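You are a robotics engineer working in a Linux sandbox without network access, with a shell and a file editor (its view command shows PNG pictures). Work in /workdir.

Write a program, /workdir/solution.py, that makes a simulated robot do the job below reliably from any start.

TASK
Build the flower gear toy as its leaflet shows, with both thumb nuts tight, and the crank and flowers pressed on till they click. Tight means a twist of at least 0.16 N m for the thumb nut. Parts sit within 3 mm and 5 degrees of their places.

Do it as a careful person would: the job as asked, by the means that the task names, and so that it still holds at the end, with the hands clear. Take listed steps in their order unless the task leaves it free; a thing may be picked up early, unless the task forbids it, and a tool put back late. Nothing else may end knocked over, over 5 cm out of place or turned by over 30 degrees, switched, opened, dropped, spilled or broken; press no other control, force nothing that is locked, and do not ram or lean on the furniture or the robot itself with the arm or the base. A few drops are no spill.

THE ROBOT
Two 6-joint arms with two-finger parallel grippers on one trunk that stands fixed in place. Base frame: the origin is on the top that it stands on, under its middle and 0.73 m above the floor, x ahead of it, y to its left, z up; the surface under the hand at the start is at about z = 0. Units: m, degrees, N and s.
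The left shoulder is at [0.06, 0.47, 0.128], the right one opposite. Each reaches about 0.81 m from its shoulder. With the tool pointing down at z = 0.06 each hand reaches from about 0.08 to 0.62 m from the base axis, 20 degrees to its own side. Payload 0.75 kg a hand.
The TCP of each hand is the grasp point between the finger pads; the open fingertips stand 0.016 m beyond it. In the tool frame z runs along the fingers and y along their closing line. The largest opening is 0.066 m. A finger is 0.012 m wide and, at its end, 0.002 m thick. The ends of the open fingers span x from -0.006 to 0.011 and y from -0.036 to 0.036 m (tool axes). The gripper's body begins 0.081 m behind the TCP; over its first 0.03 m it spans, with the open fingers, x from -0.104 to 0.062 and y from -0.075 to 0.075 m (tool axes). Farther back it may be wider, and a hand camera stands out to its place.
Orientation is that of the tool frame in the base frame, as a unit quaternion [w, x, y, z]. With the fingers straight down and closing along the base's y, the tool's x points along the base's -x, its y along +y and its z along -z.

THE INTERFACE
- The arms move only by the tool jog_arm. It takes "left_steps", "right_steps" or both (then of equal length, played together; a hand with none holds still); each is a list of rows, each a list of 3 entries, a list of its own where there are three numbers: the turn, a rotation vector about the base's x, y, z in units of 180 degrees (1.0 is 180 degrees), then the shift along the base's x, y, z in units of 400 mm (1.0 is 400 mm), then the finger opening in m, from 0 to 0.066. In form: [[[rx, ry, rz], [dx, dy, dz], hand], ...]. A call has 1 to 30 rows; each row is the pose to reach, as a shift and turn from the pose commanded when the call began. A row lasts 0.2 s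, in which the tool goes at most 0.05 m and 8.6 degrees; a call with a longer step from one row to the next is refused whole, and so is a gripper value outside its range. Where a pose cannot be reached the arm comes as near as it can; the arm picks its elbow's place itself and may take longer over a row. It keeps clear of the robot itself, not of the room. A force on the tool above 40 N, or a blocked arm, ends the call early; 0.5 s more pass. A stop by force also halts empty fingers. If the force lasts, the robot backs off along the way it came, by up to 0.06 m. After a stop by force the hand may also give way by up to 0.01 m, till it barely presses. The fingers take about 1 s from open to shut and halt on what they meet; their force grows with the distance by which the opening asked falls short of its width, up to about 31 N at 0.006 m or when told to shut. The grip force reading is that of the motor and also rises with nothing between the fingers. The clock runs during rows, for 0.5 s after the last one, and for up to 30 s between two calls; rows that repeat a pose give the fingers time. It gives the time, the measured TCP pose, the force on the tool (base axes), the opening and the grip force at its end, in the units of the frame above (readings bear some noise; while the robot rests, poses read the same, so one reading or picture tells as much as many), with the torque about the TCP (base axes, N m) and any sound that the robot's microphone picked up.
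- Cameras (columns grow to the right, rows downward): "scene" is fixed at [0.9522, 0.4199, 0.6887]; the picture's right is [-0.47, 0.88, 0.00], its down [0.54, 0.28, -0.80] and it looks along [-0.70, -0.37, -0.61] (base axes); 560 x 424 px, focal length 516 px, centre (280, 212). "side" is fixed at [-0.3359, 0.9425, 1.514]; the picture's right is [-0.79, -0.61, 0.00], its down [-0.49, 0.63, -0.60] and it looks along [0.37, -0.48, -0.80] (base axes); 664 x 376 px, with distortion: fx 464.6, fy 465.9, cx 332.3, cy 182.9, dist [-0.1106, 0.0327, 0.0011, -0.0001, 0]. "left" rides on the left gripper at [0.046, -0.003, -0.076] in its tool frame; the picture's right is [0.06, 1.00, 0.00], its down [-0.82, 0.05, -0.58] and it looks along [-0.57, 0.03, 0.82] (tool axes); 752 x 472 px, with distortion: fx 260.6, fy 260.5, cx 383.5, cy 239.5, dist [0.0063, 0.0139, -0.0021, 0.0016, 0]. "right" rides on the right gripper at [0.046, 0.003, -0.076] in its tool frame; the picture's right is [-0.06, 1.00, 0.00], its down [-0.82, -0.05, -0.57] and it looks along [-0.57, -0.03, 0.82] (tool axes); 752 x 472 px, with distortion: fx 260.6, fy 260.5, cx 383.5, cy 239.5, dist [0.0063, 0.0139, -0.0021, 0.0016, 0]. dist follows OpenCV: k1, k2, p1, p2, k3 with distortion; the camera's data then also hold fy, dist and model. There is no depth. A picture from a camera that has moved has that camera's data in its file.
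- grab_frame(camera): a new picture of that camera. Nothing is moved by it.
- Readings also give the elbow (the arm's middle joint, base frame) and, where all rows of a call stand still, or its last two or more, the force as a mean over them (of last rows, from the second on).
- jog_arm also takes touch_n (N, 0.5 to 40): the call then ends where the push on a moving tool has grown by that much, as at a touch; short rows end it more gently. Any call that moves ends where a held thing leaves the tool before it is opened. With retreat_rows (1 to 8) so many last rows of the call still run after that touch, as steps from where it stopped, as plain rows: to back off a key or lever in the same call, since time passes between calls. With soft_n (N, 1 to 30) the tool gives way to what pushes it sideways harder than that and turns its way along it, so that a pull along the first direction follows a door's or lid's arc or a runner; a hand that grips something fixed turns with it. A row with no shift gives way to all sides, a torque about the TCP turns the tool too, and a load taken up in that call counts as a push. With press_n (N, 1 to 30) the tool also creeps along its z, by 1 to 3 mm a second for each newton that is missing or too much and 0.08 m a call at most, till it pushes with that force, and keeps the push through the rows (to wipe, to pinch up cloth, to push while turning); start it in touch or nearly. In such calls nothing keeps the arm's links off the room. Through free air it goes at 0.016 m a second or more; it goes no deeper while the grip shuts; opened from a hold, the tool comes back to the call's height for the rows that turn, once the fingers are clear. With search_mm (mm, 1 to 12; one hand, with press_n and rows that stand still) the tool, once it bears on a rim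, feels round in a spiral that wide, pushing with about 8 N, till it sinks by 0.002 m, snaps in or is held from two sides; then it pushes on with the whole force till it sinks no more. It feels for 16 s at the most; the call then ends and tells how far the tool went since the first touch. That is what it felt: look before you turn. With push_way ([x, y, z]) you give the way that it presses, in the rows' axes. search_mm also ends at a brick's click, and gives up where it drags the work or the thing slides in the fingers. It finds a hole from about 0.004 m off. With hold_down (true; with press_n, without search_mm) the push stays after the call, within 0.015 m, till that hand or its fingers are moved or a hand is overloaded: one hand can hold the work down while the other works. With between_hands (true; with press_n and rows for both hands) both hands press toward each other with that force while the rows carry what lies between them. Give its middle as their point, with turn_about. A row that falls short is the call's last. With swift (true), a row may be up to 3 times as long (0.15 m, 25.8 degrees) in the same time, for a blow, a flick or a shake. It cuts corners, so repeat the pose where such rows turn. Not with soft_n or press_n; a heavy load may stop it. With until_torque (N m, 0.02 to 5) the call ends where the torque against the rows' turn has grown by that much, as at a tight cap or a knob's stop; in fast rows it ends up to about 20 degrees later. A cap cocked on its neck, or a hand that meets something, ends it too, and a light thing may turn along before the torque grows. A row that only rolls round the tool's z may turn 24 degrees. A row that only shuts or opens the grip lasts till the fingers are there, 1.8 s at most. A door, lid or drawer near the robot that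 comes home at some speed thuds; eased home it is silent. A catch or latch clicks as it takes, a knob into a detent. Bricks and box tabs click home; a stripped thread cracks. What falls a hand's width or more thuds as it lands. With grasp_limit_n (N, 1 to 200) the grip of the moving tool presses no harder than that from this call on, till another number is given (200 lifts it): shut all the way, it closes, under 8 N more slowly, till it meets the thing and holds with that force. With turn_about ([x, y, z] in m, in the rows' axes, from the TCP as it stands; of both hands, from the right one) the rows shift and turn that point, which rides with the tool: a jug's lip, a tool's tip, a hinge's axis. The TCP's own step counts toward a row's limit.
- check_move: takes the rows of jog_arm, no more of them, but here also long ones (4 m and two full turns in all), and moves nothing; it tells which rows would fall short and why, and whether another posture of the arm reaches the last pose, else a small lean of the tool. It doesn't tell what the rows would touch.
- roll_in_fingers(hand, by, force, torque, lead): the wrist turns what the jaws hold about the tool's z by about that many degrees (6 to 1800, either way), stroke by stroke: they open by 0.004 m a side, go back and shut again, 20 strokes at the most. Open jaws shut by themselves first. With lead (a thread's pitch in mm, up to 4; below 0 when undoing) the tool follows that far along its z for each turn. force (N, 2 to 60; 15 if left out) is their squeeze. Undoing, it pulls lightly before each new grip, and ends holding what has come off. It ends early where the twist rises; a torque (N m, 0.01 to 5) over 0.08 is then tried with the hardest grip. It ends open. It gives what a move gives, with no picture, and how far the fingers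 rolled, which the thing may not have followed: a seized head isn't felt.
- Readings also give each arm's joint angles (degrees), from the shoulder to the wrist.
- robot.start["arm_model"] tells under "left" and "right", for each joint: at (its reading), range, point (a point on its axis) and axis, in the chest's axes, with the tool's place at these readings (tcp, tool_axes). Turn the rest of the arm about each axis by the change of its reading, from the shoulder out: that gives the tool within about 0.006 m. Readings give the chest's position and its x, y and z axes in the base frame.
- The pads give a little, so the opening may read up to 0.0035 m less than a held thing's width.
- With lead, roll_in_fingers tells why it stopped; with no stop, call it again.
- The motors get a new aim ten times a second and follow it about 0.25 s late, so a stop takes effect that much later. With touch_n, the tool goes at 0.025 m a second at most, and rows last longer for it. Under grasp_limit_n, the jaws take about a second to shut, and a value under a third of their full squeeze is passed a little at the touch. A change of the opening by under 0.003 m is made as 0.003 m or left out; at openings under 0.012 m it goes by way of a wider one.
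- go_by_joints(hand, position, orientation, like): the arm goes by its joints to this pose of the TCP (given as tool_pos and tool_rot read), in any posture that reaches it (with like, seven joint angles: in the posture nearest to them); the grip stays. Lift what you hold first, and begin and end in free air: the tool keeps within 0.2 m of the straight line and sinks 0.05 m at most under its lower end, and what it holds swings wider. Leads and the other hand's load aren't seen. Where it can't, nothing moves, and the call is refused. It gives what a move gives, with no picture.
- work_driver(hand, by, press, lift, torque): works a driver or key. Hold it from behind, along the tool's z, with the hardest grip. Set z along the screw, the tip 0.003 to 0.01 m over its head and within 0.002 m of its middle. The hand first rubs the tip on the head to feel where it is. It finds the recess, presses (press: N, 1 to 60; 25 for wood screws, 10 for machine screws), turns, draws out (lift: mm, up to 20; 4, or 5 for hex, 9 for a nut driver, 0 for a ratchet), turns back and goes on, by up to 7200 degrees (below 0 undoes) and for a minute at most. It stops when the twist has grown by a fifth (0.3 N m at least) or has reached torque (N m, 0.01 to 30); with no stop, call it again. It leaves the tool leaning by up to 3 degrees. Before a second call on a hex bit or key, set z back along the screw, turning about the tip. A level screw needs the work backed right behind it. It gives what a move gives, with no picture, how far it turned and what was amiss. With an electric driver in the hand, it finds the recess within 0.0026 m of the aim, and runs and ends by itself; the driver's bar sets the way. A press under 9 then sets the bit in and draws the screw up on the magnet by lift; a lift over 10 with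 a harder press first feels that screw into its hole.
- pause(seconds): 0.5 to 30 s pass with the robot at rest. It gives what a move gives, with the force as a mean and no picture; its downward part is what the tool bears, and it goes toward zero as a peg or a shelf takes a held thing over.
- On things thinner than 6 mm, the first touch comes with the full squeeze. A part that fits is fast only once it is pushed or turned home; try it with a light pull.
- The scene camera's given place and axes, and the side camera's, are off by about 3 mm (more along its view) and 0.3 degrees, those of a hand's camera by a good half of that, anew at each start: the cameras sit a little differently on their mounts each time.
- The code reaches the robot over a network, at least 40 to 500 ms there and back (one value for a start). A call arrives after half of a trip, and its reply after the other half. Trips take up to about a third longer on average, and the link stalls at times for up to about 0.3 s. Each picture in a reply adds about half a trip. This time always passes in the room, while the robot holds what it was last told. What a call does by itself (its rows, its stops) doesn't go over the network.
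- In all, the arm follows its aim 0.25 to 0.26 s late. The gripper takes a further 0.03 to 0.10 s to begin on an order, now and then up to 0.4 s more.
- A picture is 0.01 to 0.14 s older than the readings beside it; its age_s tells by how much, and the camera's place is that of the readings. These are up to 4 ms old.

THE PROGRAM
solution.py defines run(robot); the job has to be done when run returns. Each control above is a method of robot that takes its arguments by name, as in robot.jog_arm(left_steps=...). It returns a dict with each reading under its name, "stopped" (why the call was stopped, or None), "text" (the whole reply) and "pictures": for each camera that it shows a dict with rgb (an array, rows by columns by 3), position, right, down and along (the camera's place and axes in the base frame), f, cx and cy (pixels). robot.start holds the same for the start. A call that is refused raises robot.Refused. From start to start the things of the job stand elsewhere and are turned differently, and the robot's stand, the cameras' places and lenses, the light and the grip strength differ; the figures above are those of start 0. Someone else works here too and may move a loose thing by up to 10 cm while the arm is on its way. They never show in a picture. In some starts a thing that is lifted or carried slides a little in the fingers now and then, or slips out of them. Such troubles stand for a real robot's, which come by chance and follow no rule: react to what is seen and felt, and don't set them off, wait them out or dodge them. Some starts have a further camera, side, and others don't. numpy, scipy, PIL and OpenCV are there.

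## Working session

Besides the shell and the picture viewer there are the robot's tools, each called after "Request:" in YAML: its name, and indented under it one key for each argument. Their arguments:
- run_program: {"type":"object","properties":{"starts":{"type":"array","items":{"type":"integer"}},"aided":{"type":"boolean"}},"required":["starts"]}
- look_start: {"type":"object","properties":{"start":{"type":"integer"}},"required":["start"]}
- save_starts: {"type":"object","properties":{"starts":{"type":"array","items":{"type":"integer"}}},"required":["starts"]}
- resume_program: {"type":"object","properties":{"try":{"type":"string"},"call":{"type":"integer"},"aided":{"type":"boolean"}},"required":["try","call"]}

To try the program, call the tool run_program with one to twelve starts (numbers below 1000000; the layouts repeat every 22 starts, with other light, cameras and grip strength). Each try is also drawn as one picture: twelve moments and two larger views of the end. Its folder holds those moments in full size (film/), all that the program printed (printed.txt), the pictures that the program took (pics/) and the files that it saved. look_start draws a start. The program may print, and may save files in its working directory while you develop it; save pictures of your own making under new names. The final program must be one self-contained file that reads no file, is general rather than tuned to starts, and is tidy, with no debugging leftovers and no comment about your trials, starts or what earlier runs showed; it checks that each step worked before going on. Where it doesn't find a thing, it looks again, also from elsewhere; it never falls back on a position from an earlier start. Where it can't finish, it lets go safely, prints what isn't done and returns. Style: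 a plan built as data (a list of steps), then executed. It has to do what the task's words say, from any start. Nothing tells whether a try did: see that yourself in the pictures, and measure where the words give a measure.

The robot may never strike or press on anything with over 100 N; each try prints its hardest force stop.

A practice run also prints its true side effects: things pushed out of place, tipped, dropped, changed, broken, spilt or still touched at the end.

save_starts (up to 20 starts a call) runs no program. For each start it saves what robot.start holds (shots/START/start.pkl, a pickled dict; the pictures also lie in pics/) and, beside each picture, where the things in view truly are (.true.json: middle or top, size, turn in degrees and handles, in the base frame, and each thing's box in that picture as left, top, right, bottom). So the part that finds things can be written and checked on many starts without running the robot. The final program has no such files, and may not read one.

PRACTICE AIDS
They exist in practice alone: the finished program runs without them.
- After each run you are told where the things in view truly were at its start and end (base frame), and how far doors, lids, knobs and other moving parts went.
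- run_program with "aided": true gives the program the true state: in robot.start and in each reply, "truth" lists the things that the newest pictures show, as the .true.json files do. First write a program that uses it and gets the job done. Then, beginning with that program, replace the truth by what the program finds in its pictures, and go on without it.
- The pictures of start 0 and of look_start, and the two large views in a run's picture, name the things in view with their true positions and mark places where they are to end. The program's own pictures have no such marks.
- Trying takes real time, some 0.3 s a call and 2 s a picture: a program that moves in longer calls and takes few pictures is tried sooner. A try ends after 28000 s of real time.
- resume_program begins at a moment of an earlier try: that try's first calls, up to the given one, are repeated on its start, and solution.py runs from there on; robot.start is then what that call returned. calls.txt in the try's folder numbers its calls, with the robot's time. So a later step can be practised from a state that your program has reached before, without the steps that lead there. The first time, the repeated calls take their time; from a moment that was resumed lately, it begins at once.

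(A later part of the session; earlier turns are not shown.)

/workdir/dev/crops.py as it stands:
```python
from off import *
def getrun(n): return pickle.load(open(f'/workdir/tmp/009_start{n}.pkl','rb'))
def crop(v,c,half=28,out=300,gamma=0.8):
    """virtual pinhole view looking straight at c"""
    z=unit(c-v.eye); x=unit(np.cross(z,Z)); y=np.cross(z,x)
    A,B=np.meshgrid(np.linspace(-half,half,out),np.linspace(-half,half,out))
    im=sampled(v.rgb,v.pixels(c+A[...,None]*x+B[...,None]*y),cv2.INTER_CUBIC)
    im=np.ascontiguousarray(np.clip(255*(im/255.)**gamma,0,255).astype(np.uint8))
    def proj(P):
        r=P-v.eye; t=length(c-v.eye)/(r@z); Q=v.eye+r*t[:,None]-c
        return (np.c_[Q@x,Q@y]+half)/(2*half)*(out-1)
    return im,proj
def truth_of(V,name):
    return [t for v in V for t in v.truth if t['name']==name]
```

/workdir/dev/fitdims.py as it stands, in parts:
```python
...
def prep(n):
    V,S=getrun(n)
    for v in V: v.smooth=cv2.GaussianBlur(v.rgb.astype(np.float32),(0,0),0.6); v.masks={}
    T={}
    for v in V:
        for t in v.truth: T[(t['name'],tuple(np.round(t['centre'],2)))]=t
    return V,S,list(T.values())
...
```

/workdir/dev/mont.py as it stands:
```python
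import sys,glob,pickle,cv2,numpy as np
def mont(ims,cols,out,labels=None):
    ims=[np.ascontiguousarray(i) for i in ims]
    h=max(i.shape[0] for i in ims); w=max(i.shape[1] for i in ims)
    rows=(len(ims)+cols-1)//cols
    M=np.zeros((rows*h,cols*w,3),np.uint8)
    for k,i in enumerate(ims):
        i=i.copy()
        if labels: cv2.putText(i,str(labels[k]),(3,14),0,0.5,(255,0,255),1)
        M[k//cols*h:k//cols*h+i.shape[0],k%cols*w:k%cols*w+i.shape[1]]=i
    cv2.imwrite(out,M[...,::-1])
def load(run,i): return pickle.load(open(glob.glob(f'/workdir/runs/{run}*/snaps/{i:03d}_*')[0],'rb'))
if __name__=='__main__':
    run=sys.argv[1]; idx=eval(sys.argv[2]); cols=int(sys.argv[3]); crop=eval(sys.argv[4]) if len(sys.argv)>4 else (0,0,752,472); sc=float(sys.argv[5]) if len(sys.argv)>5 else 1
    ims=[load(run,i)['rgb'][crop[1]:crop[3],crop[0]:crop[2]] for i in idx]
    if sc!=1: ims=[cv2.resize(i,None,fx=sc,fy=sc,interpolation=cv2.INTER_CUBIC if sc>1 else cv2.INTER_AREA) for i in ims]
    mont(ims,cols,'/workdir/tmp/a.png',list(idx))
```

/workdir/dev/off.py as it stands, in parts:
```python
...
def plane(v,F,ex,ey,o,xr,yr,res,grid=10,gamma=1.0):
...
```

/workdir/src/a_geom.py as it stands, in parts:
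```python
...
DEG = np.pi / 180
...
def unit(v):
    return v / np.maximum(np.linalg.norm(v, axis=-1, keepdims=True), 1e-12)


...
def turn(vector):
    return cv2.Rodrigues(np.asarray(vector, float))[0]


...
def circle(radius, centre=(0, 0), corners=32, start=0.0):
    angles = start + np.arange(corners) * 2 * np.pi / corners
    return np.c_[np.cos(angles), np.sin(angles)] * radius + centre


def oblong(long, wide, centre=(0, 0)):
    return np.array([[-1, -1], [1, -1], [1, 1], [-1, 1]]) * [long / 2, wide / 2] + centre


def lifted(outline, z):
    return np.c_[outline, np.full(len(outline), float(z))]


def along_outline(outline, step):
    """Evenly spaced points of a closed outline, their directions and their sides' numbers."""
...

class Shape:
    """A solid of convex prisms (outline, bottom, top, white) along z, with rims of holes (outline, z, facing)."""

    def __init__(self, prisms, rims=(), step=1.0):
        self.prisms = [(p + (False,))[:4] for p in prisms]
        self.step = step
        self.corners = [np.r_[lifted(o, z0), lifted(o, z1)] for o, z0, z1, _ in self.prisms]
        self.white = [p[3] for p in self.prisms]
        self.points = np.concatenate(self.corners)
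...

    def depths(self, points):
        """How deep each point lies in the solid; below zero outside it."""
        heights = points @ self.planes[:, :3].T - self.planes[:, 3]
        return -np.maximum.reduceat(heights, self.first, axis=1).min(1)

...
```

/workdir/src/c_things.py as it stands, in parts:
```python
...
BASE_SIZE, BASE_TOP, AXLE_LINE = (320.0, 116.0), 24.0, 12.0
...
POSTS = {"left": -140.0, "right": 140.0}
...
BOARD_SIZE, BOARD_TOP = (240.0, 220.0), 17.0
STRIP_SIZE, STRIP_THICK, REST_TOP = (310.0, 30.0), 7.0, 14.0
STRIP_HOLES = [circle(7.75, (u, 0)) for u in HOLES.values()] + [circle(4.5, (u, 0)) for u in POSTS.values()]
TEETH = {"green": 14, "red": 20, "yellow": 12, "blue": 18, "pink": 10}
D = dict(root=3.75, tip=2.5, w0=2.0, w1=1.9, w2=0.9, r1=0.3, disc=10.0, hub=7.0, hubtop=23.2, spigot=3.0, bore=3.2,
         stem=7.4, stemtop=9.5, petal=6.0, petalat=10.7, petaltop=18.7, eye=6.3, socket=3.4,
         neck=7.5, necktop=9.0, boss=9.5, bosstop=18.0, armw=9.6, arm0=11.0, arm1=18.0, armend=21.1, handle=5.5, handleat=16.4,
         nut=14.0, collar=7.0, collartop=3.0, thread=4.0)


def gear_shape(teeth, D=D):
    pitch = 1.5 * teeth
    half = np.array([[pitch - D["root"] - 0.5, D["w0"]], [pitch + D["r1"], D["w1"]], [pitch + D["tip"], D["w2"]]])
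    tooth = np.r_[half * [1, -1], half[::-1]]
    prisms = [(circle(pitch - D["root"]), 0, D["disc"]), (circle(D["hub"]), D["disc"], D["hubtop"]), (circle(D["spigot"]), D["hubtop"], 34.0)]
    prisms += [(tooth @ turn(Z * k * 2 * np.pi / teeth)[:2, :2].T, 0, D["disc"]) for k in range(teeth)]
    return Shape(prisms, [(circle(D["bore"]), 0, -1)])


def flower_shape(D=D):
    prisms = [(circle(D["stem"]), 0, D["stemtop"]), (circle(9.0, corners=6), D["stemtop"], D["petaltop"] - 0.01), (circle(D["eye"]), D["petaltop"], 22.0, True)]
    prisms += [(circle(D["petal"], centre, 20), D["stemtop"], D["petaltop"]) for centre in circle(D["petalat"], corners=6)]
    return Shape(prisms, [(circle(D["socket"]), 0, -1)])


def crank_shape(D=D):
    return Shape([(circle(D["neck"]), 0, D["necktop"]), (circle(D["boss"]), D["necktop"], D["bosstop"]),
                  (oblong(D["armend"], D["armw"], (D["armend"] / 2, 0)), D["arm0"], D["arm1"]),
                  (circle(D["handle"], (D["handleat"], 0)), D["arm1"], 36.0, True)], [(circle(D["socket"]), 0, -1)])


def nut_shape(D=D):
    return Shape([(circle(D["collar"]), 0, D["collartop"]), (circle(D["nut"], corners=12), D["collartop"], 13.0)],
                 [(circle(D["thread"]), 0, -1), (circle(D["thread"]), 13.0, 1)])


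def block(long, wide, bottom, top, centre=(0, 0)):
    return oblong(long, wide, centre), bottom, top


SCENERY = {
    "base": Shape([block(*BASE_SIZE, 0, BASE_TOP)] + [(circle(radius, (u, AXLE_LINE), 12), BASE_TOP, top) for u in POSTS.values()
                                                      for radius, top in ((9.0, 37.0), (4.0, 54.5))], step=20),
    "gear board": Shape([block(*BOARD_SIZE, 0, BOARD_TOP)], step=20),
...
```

View /workdir/tmp/a.png

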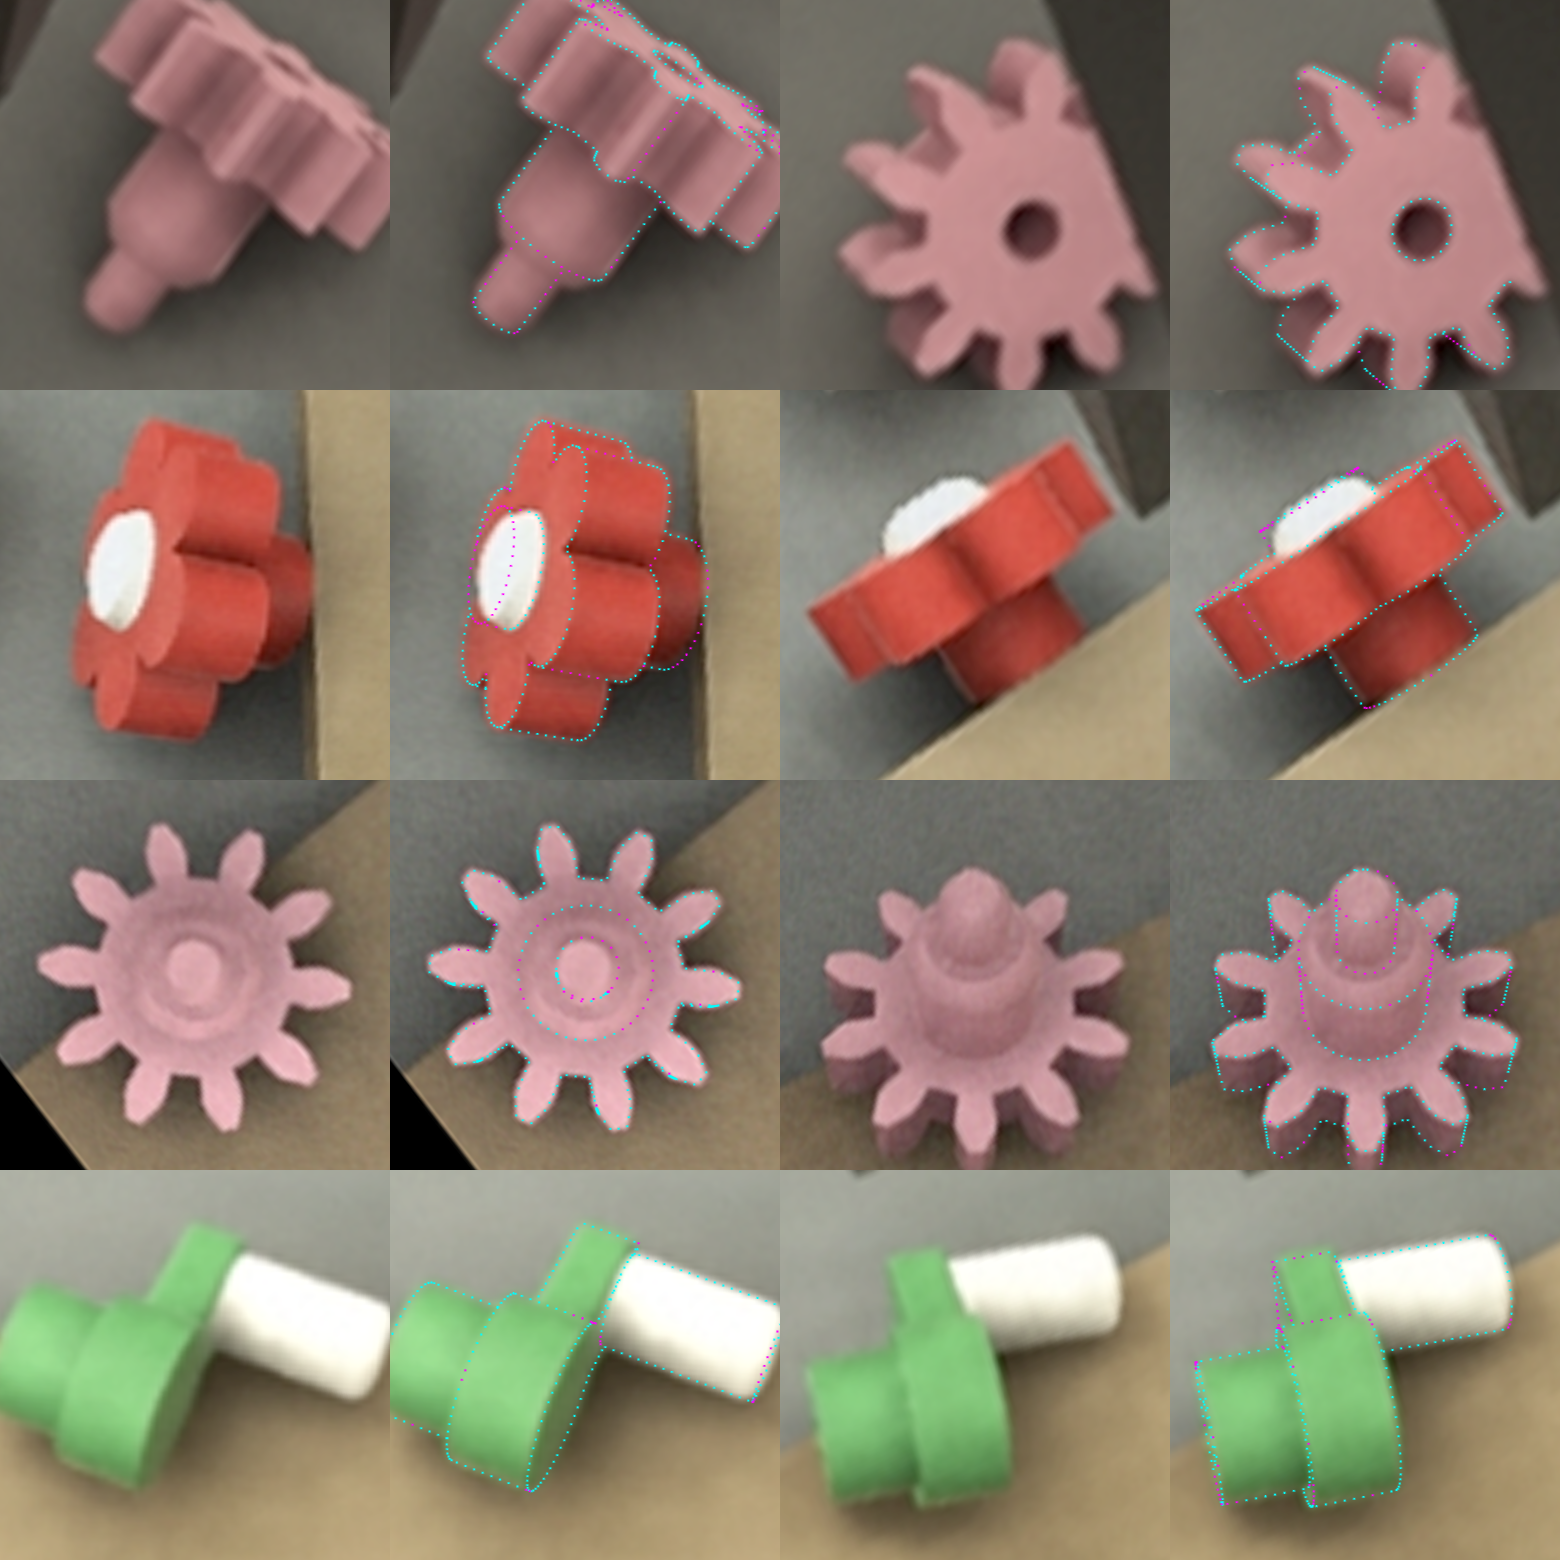

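```bash
cd /workdir; python3 - <<'E'
import json,glob
names={}
for s in range(22):
    T={}
    for f in glob.glob(f'shots/{s}/pics/*.true.json'):
        for t in json.load(open(f))['things']: T[t['name']]=t
    for n in T: names[n]=names.get(n,0)+1
    print(s,[(n[:9],t['centre'],t['yaw']) for n,t in T.items() if any(w in n for w in('leaf','base','board','sign','strip'))])
print(names)
E
grep -il leaflet runs/*/printed.txt runs/*/calls.txt; python3 - <<'E'
import pickle,glob
N={}
for f in glob.glob('/workdir/runs/009_start16/snaps/*'):
    for t in pickle.load(open(f,'rb'))['truth']: N[t['name']]=t
print([ (n,t['centre'],t['size'],t['yaw'],t['tilt']) for n,t in N.items() if not any(w in n for w in('hub','flower','nut'))])
E
```

```text
0 [('gear toy ', [0.283, -0.021, 0.027], -92.0), ('bridge st', [0.403, -0.043, 0.018], -89.0), ('gift sign', [0.235, -0.4, 0.026], -90.0)]
1 [('gear toy ', [0.284, -0.035, 0.027], -93.0), ('bridge st', [0.394, -0.011, 0.018], -91.0), ('gift sign', [0.242, -0.427, 0.026], -89.0)]
2 [('gear toy ', [0.28, -0.025, 0.027], -90.0), ('bridge st', [0.4, -0.025, 0.018], -90.0), ('gift sign', [0.235, -0.4, 0.026], -90.0)]
3 [('gear toy ', [0.293, 0.041, 0.027], -89.0), ('bridge st', [0.399, 0.029, 0.018], -90.0), ('gift sign', [0.235, -0.35, 0.026], -90.0)]
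4 [('gear toy ', [0.28, -0.025, 0.027], -90.0), ('bridge st', [0.403, -0.043, 0.018], -90.0), ('gift sign', [0.235, -0.4, 0.026], -90.0)]
5 [('gear toy ', [0.286, -0.02, 0.027], -94.0), ('bridge st', [0.4, -0.025, 0.018], -90.0), ('gift sign', [0.235, -0.4, 0.026], -90.0), ('gear toy ', [0.542, 0.057, 0.133], -91.0)]
6 [('gear toy ', [0.279, -0.013, 0.027], -88.0), ('bridge st', [0.394, -0.013, 0.018], -95.0), ('gift sign', [0.233, -0.397, 0.026], -92.0)]
7 [('gear toy ', [0.28, -0.033, 0.027], -86.0), ('bridge st', [0.4, -0.025, 0.018], -90.0), ('gift sign', [0.235, -0.4, 0.026], -90.0)]
8 [('gear toy ', [0.278, -0.04, 0.027], -92.0), ('bridge st', [0.403, -0.041, 0.018], -91.0), ('gift sign', [0.235, -0.4, 0.026], -90.0)]
9 [('gear toy ', [0.277, -0.037, 0.027], -94.0), ('bridge st', [0.4, -0.025, 0.018], -90.0), ('gift sign', [0.238, -0.4, 0.026], -92.0)]
10 [('gear toy ', [0.278, -0.036, 0.027], -94.0), ('bridge st', [0.4, -0.025, 0.018], -90.0), ('gift sign', [0.235, -0.4, 0.026], -90.0)]
11 [('gear toy ', [0.281, -0.026, 0.027], -87.0), ('bridge st', [0.401, -0.044, 0.018], -94.0), ('gift sign', [0.223, -0.405, 0.026], -87.0)]
12 [('gear toy ', [0.28, -0.025, 0.027], -90.0), ('bridge st', [0.391, -0.023, 0.018], -90.0), ('gift sign', [0.235, -0.4, 0.026], -90.0)]
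13 [('gear toy ', [0.288, -0.033, 0.027], -94.0), ('bridge st', [0.4, -0.045, 0.018], -89.0), ('gift sign', [0.235, -0.4, 0.026], -90.0)]
14 [('gear toy ', [0.275, -0.022, 0.027], -89.0), ('bridge st', [0.398, -0.027, 0.018], -93.0), ('gift sign', [0.238, -0.408, 0.026], -89.0)]
15 [('gear toy ', [0.275, 0.029, 0.027], -90.0), ('bridge st', [0.394, 0.042, 0.018], -93.0), ('gift sign', [0.235, -0.35, 0.026], -90.0)]
16 [('gear toy ', [0.276, -0.011, 0.027], -87.0), ('bridge st', [0.396, -0.006, 0.018], -89.0), ('gift sign', [0.235, -0.4, 0.026], -90.0)]
17 [('gear toy ', [0.289, -0.018, 0.027], -91.0), ('bridge st', [0.392, -0.012, 0.018], -89.0), ('gift sign', [0.235, -0.4, 0.026], -90.0), ('gear toy ', [0.545, 0.066, 0.133], -90.0)]
18 [('gear toy ', [0.275, -0.012, 0.027], -92.0), ('bridge st', [0.401, -0.042, 0.018], -84.0), ('gift sign', [0.23, -0.417, 0.026], -90.0), ('flower bo', [0.305, -0.357, 0.012], -90.0)]
19 [('gear toy ', [0.289, -0.024, 0.027], -92.0), ('bridge st', [0.399, -0.036, 0.018], -90.0), ('gift sign', [0.24, -0.402, 0.026], -90.0)]
20 [('gear toy ', [0.284, -0.02, 0.027], -87.0), ('bridge st', [0.394, -0.019, 0.018], -91.0), ('gift sign', [0.235, -0.4, 0.026], -90.0)]
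21 [('gear toy ', [0.28, -0.025, 0.027], -90.0), ('bridge st', [0.393, -0.029, 0.018], -94.0), ('gift sign', [0.235, -0.4, 0.026], -90.0), ('flower bo', [0.31, -0.34, 0.012], -90.0)]
{'gear toy base': 22, 'steel axle': 8, 'green hub gear': 22, 'red hub gear': 22, 'yellow hub gear': 22, 'blue hub gear': 22, 'pink hub gear': 22, 'bridge strip': 22, 'gift sign': 22, 'green crank': 22, 'red flower': 22, 'yellow flower': 22, 'blue flower': 18, 'pink flower': 17, 'thumb nut': 17, 'bridge rest': 10, 'gear toy leaflet': 2, 'flower board': 2}
[('gear toy base', [0.276, -0.011, 0.027], [0.32, 0.116, 0.054], -87.0, 0), ('steel axle', [0.219, 0.21, 0.022], [0.006, 0.006, 0.034], -86.0, 0), ('bridge strip', [0.396, -0.006, 0.018], [0.31, 0.03, 0.007], -89.0, 0), ('gift sign', [0.235, -0.4, 0.026], [0.06, 0.004, 0.042], -90.0, 0), ('green crank', [0.267, -0.431, 0.025], [0.032, 0.019, 0.036], -102.0, 90), ('gear board', [0.298, 0.296, 0.009], [0.24, 0.22, 0.017], -86.0, 0), ('bridge rest', [0.396, -0.006, 0.007], [0.248, 0.05, 0.014], -89.0, 0)]
```

```bash
cd /workdir; python3 dev/mont.py 009_start16 "[0,9,31,40]" 2; python3 - <<'E'
import cv2,numpy as np
ims=[cv2.imread(f'/workdir/shots/{s}/pics/000_scene.png')[170:,:] for s in (1,5,9,14,17,20)]
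cv2.imwrite('/workdir/tmp/b.png',np.vstack([np.hstack(ims[:3]),np.hstack(ims[3:])]))
E
```

```text
(no output)
```

View /workdir/tmp/a.png

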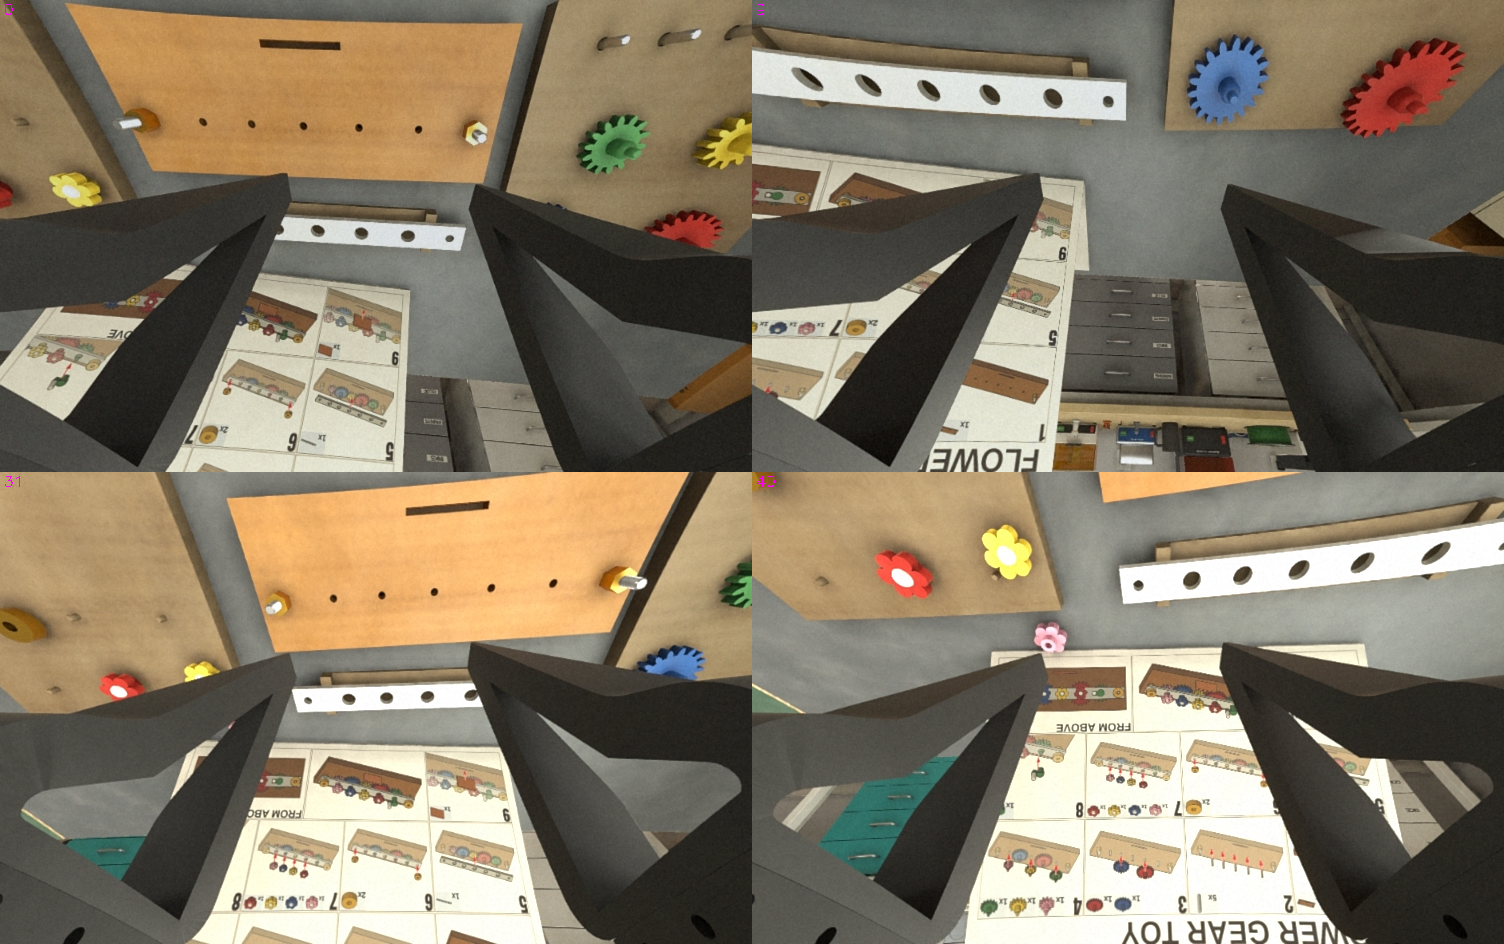

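View /workdir/tmp/b.png

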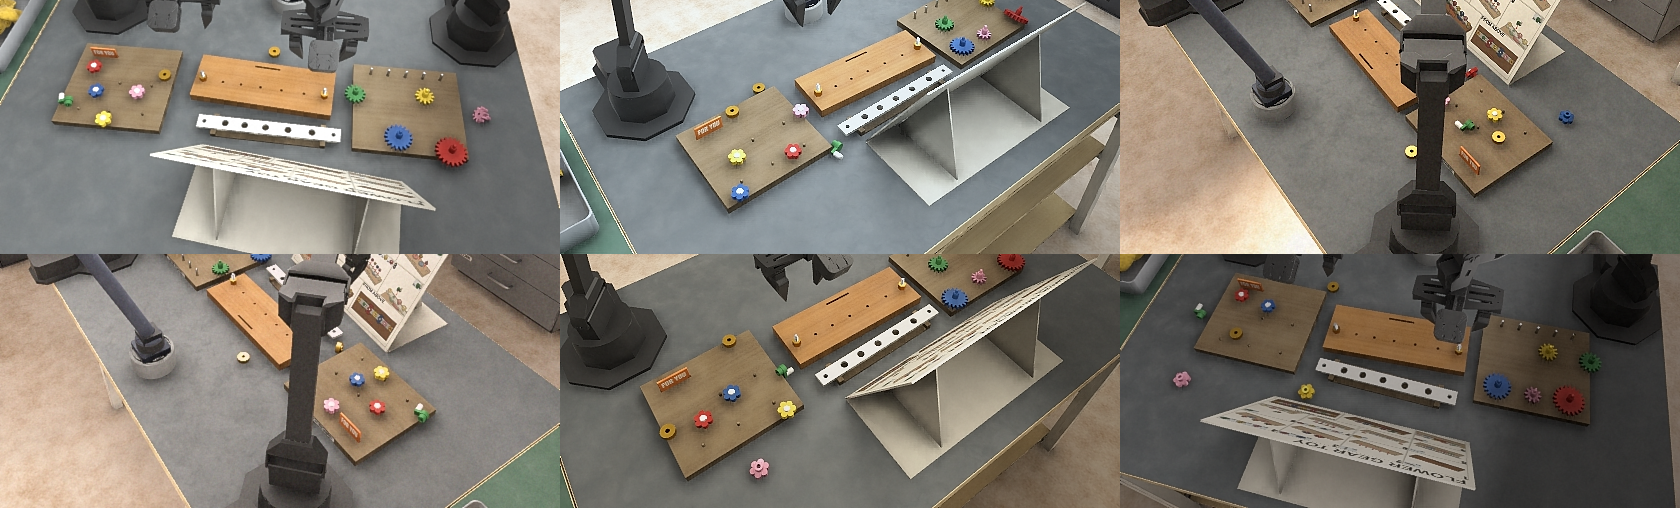

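```bash
cd /workdir; grep -h -A0 -o '"name": "gear toy leaflet"[^}]*' shots/*/pics/*.true.json | cut -c1-250 | sort -u; python3 - <<'E'
import json,glob
for f in glob.glob('/workdir/shots/*/pics/*.true.json'):
    for t in json.load(open(f))['things']:
        if 'leaf' in t['name']: print(f[9:],t)
E
cat > dev/leaf.py <<'E'
from find1 import *
ims=[]
for n in (12,16,18,23):
    V,S,T=prep(n)
    for i in (0,9,31,40):
        v=V[i]; im=plane(v,np.eye(4),[0,-1,0],[1,0,0],[0,0,0],(-350,350),(400,520),1.0,20); ims.append(im)
    print(n,S.state[S.slots['base']],[t['centre'] for t in T if 'base' in t['name']])
mont(ims,2,'/workdir/tmp/a.png')
E
cd dev; python3 leaf.py
```

```text
"name": "gear toy leaflet", "centre": [0.542, 0.057, 0.133], "size": [0.42, 0.193, 0.265], "yaw": -91.0, "tilt": 0, "foot_top_z": [0.0, 0.265], "box": [114, 197, 561, 486]
"name": "gear toy leaflet", "centre": [0.542, 0.057, 0.133], "size": [0.42, 0.193, 0.265], "yaw": -91.0, "tilt": 0, "foot_top_z": [0.0, 0.265], "box": [300, 56, 456, 210]
"name": "gear toy leaflet", "centre": [0.542, 0.057, 0.133], "size": [0.42, 0.193, 0.265], "yaw": -91.0, "tilt": 0, "foot_top_z": [0.0, 0.265], "box": [306, 172, 526, 376]
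"name": "gear toy leaflet", "centre": [0.542, 0.057, 0.133], "size": [0.42, 0.193, 0.265], "yaw": -91.0, "tilt": 0, "foot_top_z": [0.0, 0.265], "box": [407, 186, 774, 477]
"name": "gear toy leaflet", "centre": [0.545, 0.066, 0.133], "size": [0.42, 0.193, 0.265], "yaw": -90.0, "tilt": 0, "foot_top_z": [0.0, 0.265], "box": [206, 103, 311, 228]
"name": "gear toy leaflet", "centre": [0.545, 0.066, 0.133], "size": [0.42, 0.193, 0.265], "yaw": -90.0, "tilt": 0, "foot_top_z": [0.0, 0.265], "box": [286, 174, 537, 396]
"name": "gear toy leaflet", "centre": [0.545, 0.066, 0.133], "size": [0.42, 0.193, 0.265], "yaw": -90.0, "tilt": 0, "foot_top_z": [0.0, 0.265], "box": [388, 206, 724, 495]
"name": "gear toy leaflet", "centre": [0.545, 0.066, 0.133], "size": [0.42, 0.193, 0.265], "yaw": -90.0, "tilt": 0, "foot_top_z": [0.0, 0.265], "box": [71, 204, 530, 490]
--
shots/5/pics/000_side.true.json {'name': 'gear toy leaflet', 'centre': [0.542, 0.057, 0.133], 'size': [0.42, 0.193, 0.265], 'yaw': -91.0, 'tilt': 0, 'foot_top_z': [0.0, 0.265], 'box': [300, 56, 456, 210]}
shots/5/pics/000_scene.true.json {'name': 'gear toy leaflet', 'centre': [0.542, 0.057, 0.133], 'size': [0.42, 0.193, 0.265], 'yaw': -91.0, 'tilt': 0, 'foot_top_z': [0.0, 0.265], 'box': [306, 172, 526, 376]}
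shots/5/pics/000_right.true.json {'name': 'gear toy leaflet', 'centre': [0.542, 0.057, 0.133], 'size': [0.42, 0.193, 0.265], 'yaw': -91.0, 'tilt': 0, 'foot_top_z': [0.0, 0.265], 'box': [407, 186, 774, 477]}
shots/5/pics/000_left.true.json {'name': 'gear toy leaflet', 'centre': [0.542, 0.057, 0.133], 'size': [0.42, 0.193, 0.265], 'yaw': -91.0, 'tilt': 0, 'foot_top_z': [0.0, 0.265], 'box': [114, 197, 561, 486]}
shots/17/pics/000_side.true.json {'name': 'gear toy leaflet', 'centre': [0.545, 0.066, 0.133], 'size': [0.42, 0.193, 0.265], 'yaw': -90.0, 'tilt': 0, 'foot_top_z': [0.0, 0.265], 'box': [206, 103, 311, 228]}
shots/17/pics/000_scene.true.json {'name': 'gear toy leaflet', 'centre': [0.545, 0.066, 0.133], 'size': [0.42, 0.193, 0.265], 'yaw': -90.0, 'tilt': 0, 'foot_top_z': [0.0, 0.265], 'box': [286, 174, 537, 396]}
shots/17/pics/000_right.true.json {'name': 'gear toy leaflet', 'centre': [0.545, 0.066, 0.133], 'size': [0.42, 0.193, 0.265], 'yaw': -90.0, 'tilt': 0, 'foot_top_z': [0.0, 0.265], 'box': [388, 206, 724, 495]}
shots/17/pics/000_left.true.json {'name': 'gear toy leaflet', 'centre': [0.545, 0.066, 0.133], 'size': [0.42, 0.193, 0.265], 'yaw': -90.0, 'tilt': 0, 'foot_top_z': [0.0, 0.265], 'box': [71, 204, 530, 490]}
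12 [285.32 -24.76  -1.57] [[0.28, -0.025, 0.027]]
16 [277.53 -12.03  -1.53] [[0.276, -0.011, 0.027]]
18 [278.76  -8.9   -1.6 ] [[0.275, -0.012, 0.027]]
23 [285.27 -35.83  -1.63] [[0.284, -0.034, 0.027]]
```

View /workdir/tmp/a.png

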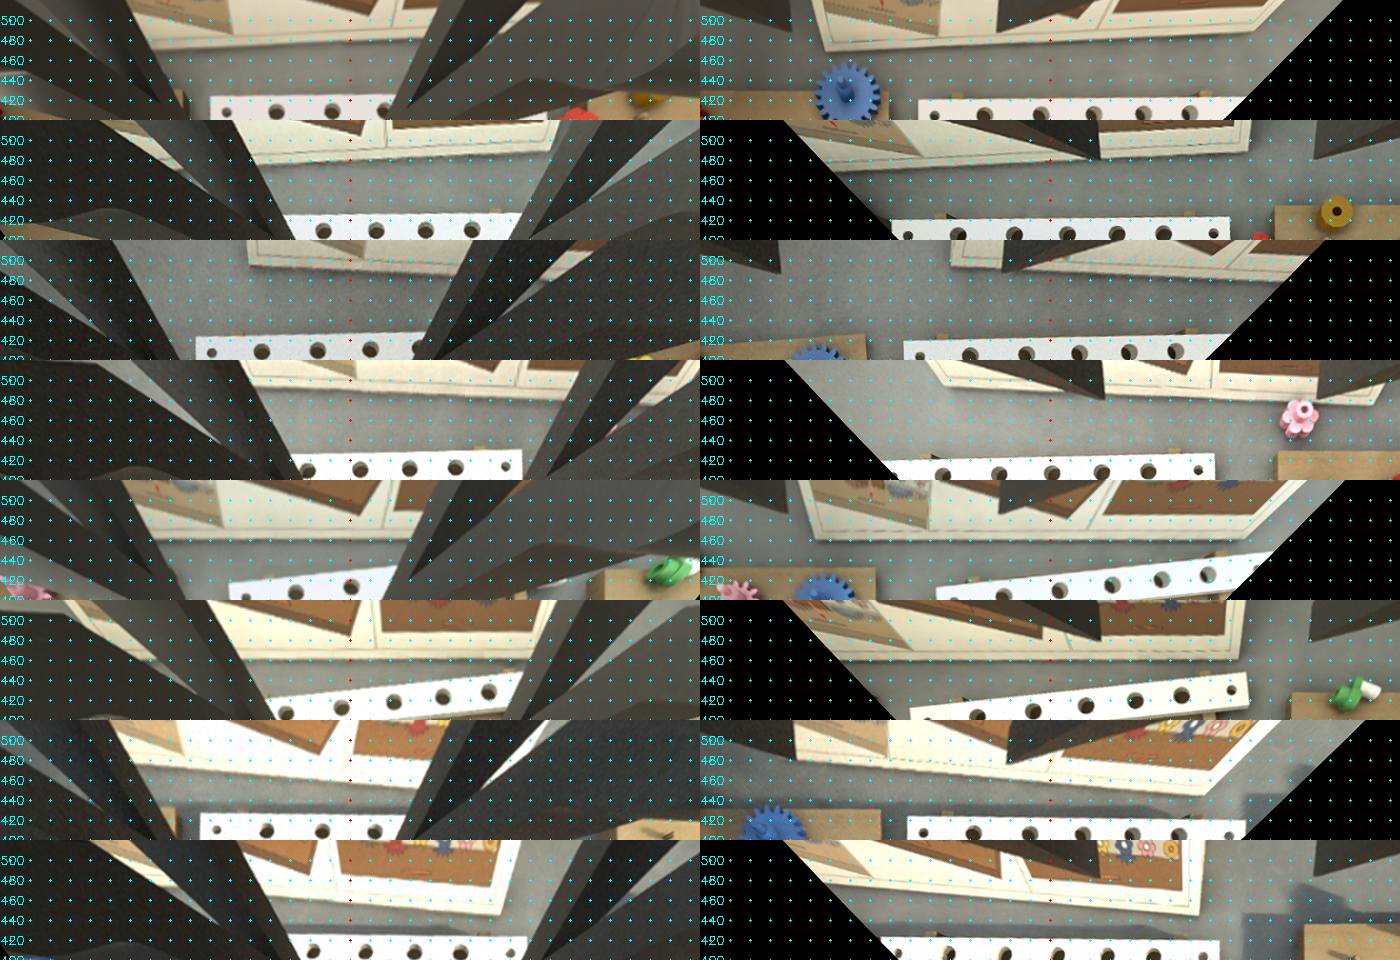

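```bash
cd /workdir; python3 - <<'E'
s=open('src/a_geom.py').read()
a=s.index('class Shape:'); b=s.index('    def depths(')
s=s[:a]+'''Prism = namedtuple("Prism", "outline bottom top tapers white", defaults=((1.0, 1.0), False))


class Shape:
    """A solid of convex prisms along z, with the rims of its holes (outline, z, facing)."""

    def __init__(self, prisms, rims=(), step=1.0):
        self.corners, self.white = [], [prism.white for prism in prisms]
        planes, self.first, points, ways, faces = [], [], [], [], []
        for outline, bottom, top, tapers, _ in prisms:
            first, sides, centre = len(planes), len(outline), outline.mean(0)
            low, high = (lifted(centre + (outline - centre) * taper, z) for taper, z in zip(tapers, (bottom, top)))
            self.corners.append(np.r_[low, high])
            self.first.append(first)
            outward = unit(np.cross(np.roll(low, -1, 0) - low, high - low))
            planes += list(np.c_[outward, (outward * low).sum(1)]) + [[0, 0, -1, -bottom], [0, 0, 1, top]]
            for ring, cap, sense in ((low, sides, -1), (high, sides + 1, 1)):
                at, way, side = along_outline(ring[:, :2], step)
                points.append(lifted(at, ring[0, 2]))
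                ways.append(lifted(way, 0) * sense)
                faces.append(np.c_[np.full(len(side), cap), side] + first)
            count = max(int((top - bottom) / step), 1)
            for share in (np.arange(count) + 0.5) / count:
                points.append(low + share * (high - low))
                ways.append(unit(high - low))
                faces.append(np.c_[np.roll(np.arange(sides), 1), np.arange(sides)] + first)
        self.planes, self.points = np.array(planes, float), np.concatenate(self.corners)
        self.middle = (self.points.min(0) + self.points.max(0)) / 2
        self.radius = np.linalg.norm(self.points - self.middle, axis=1).max()
        points, ways, faces = map(np.concatenate, (points, ways, faces))
        beside = self.planes[faces[:, 1], :3] + self.planes[faces[:, 0], :3] * np.where(ways[:, 2:] == 0, -1, 1)
        bare = self.depths(points + 0.02 * beside) < 0
        self.edge_points, self.edge_ways, self.edge_faces = points[bare], ways[bare], faces[bare]
        self.rims = [(lifted(at, z), lifted(way, 0) * -facing, facing)
                     for outline, z, facing in rims for at, way, _ in [along_outline(outline, step)]]

'''+s[b:]
s=s.replace("import cv2\n","from collections import namedtuple\n\nimport cv2\n",1)
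open('src/a_geom.py','w').write(s)
s=open('src/c_things.py').read()
s=s[:s.index('TEETH =')]+'''TEETH = {"green": 14, "red": 20, "yellow": 12, "blue": 18, "pink": 10}
AXLE_LENGTH, AXLE_STORE = 34.0, [(u, -85.0, 5.0) for u in (-80.0, -40.0, 0.0, 40.0, 80.0)]
POST_TOP, STUD_TOP = 37.0, 54.5
LEAFLET_SIZE, LEAFLET_LEAN = (420.0, 297.0), 26 * DEG


def round_bar(radius, bottom, top, centre=(0, 0), corners=32, **more):
    return Prism(circle(radius, centre, corners), bottom, top, **more)


def block(long, wide, bottom, top, centre=(0, 0)):
    return Prism(oblong(long, wide, centre), bottom, top)


def gear_shape(teeth):
    pitch = 1.5 * teeth
    flank = np.array([[pitch - 4.2, 1.8], [pitch - 0.2, 2.0], [pitch + 2.5, 0.85]])
    tooth = np.r_[flank * [1, -1], flank[::-1]]
    return Shape([round_bar(pitch - 3.75, 0, 10), round_bar(7, 10, 23.2), round_bar(7, 23.2, 25.6, tapers=(1, 0.66)),
                  round_bar(3.2, 25.6, 33), round_bar(3.2, 33, 34, tapers=(1, 0.76))]
                 + [Prism(tooth @ turn(Z * k * 2 * np.pi / teeth)[:2, :2].T, 0, 10) for k in range(teeth)],
                 [(circle(3.2), 0, -1)])


def bulk(*prisms):
    """A plain stand-in for a thing, to keep clear of."""
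    return Shape(prisms, step=20)


Kind = namedtuple("Kind", "shape bulk folds")
GEARS = {colour: Kind(gear_shape(teeth), bulk(round_bar(1.5 * teeth + 2.5, 0, 10, corners=16), round_bar(7, 10, 25, corners=12),
                                              round_bar(3.2, 25, 34, corners=8)), teeth) for colour, teeth in TEETH.items()}
FLOWER = Kind(Shape([round_bar(7.4, 0, 9.5), round_bar(9, 9.5, 18.7, corners=6), round_bar(6.4, 18.7, 22, tapers=(1, 0.78), white=True)]
                    + [round_bar(6, 9.5, 18.7, centre, 20) for centre in circle(10.7, corners=6)], [(circle(3.4), 0, -1)]),
              bulk(round_bar(7.4, 0, 9.5, corners=12), round_bar(16.7, 9.5, 18.7, corners=12), round_bar(6, 18.7, 22, corners=8)), 6)
CRANK_PRISMS = [round_bar(7.5, 0, 9), round_bar(9.5, 9, 18), block(21.1, 9.6, 11, 18, (10.55, 0)),
                round_bar(5.5, 18, 36, (16.4, 0), white=True)]
CRANK = Kind(Shape(CRANK_PRISMS, [(circle(3.4), 0, -1)]), bulk(*CRANK_PRISMS), 1)
NUT_PRISMS = [round_bar(7, 0, 3), round_bar(14, 3, 13, corners=12)]
NUT = Kind(Shape(NUT_PRISMS, [(circle(4), 0, -1), (circle(4), 13, 1)]), bulk(*NUT_PRISMS), 12)
AXLE = Kind(Shape([round_bar(3, 0, 0.6, tapers=(0.8, 1)), round_bar(3, 0.6, 33.4), round_bar(3, 33.4, 34, tapers=(1, 0.8))], step=0.7),
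            bulk(round_bar(3, 0, 34, corners=8)), 1)
SIGN = Kind(Shape([block(60, 4, 0, 42)]), bulk(block(60, 4, 0, 42)), 2)
STRIP = Kind(Shape([block(*STRIP_SIZE, 0, STRIP_THICK)], [(hole, STRIP_THICK, 1) for hole in STRIP_HOLES], step=2),
             bulk(block(*STRIP_SIZE, 0, STRIP_THICK)), 2)
SCENERY = {
    "base": bulk(block(*BASE_SIZE, 0, BASE_TOP), *[round_bar(radius, BASE_TOP, top, (u, AXLE_LINE), 12) for u in POSTS.values()
                                                   for radius, top in ((9, POST_TOP), (4, STUD_TOP))]),
    "gear board": bulk(block(*BOARD_SIZE, 0, BOARD_TOP)),
    "flower board": bulk(block(*BOARD_SIZE, 0, BOARD_TOP)),
    "strip": bulk(block(*STRIP_SIZE, REST_TOP, REST_TOP + STRIP_THICK)),
}
REST = bulk(block(248, 50, 0, 3), *[block(12, 50, 3, REST_TOP, (u, 0)) for u in (-118, 118)])
LEAFLET = bulk(block(LEAFLET_SIZE[0], 60, 0, LEAFLET_SIZE[1], (0, 30)))
'''
open('src/c_things.py','w').write(s)
E
cat > dev/pegs.py <<'E'
from crops import *
from g_parts import *
ims=[]
for n,idx in ((12,(37,38,39)),(16,(37,38,39))):
    V,S=getrun(n)
    for i in idx:
        ims.append(plane(V[i],V[i].fixed['flower board'],[1,0,0],[0,1,0],[0,0,17],(-130,130),(-120,120),0.5,20))
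mont(ims,3,'/workdir/tmp/a.png')
E
cd dev; python3 pegs.py
```

```text
(no output)
```

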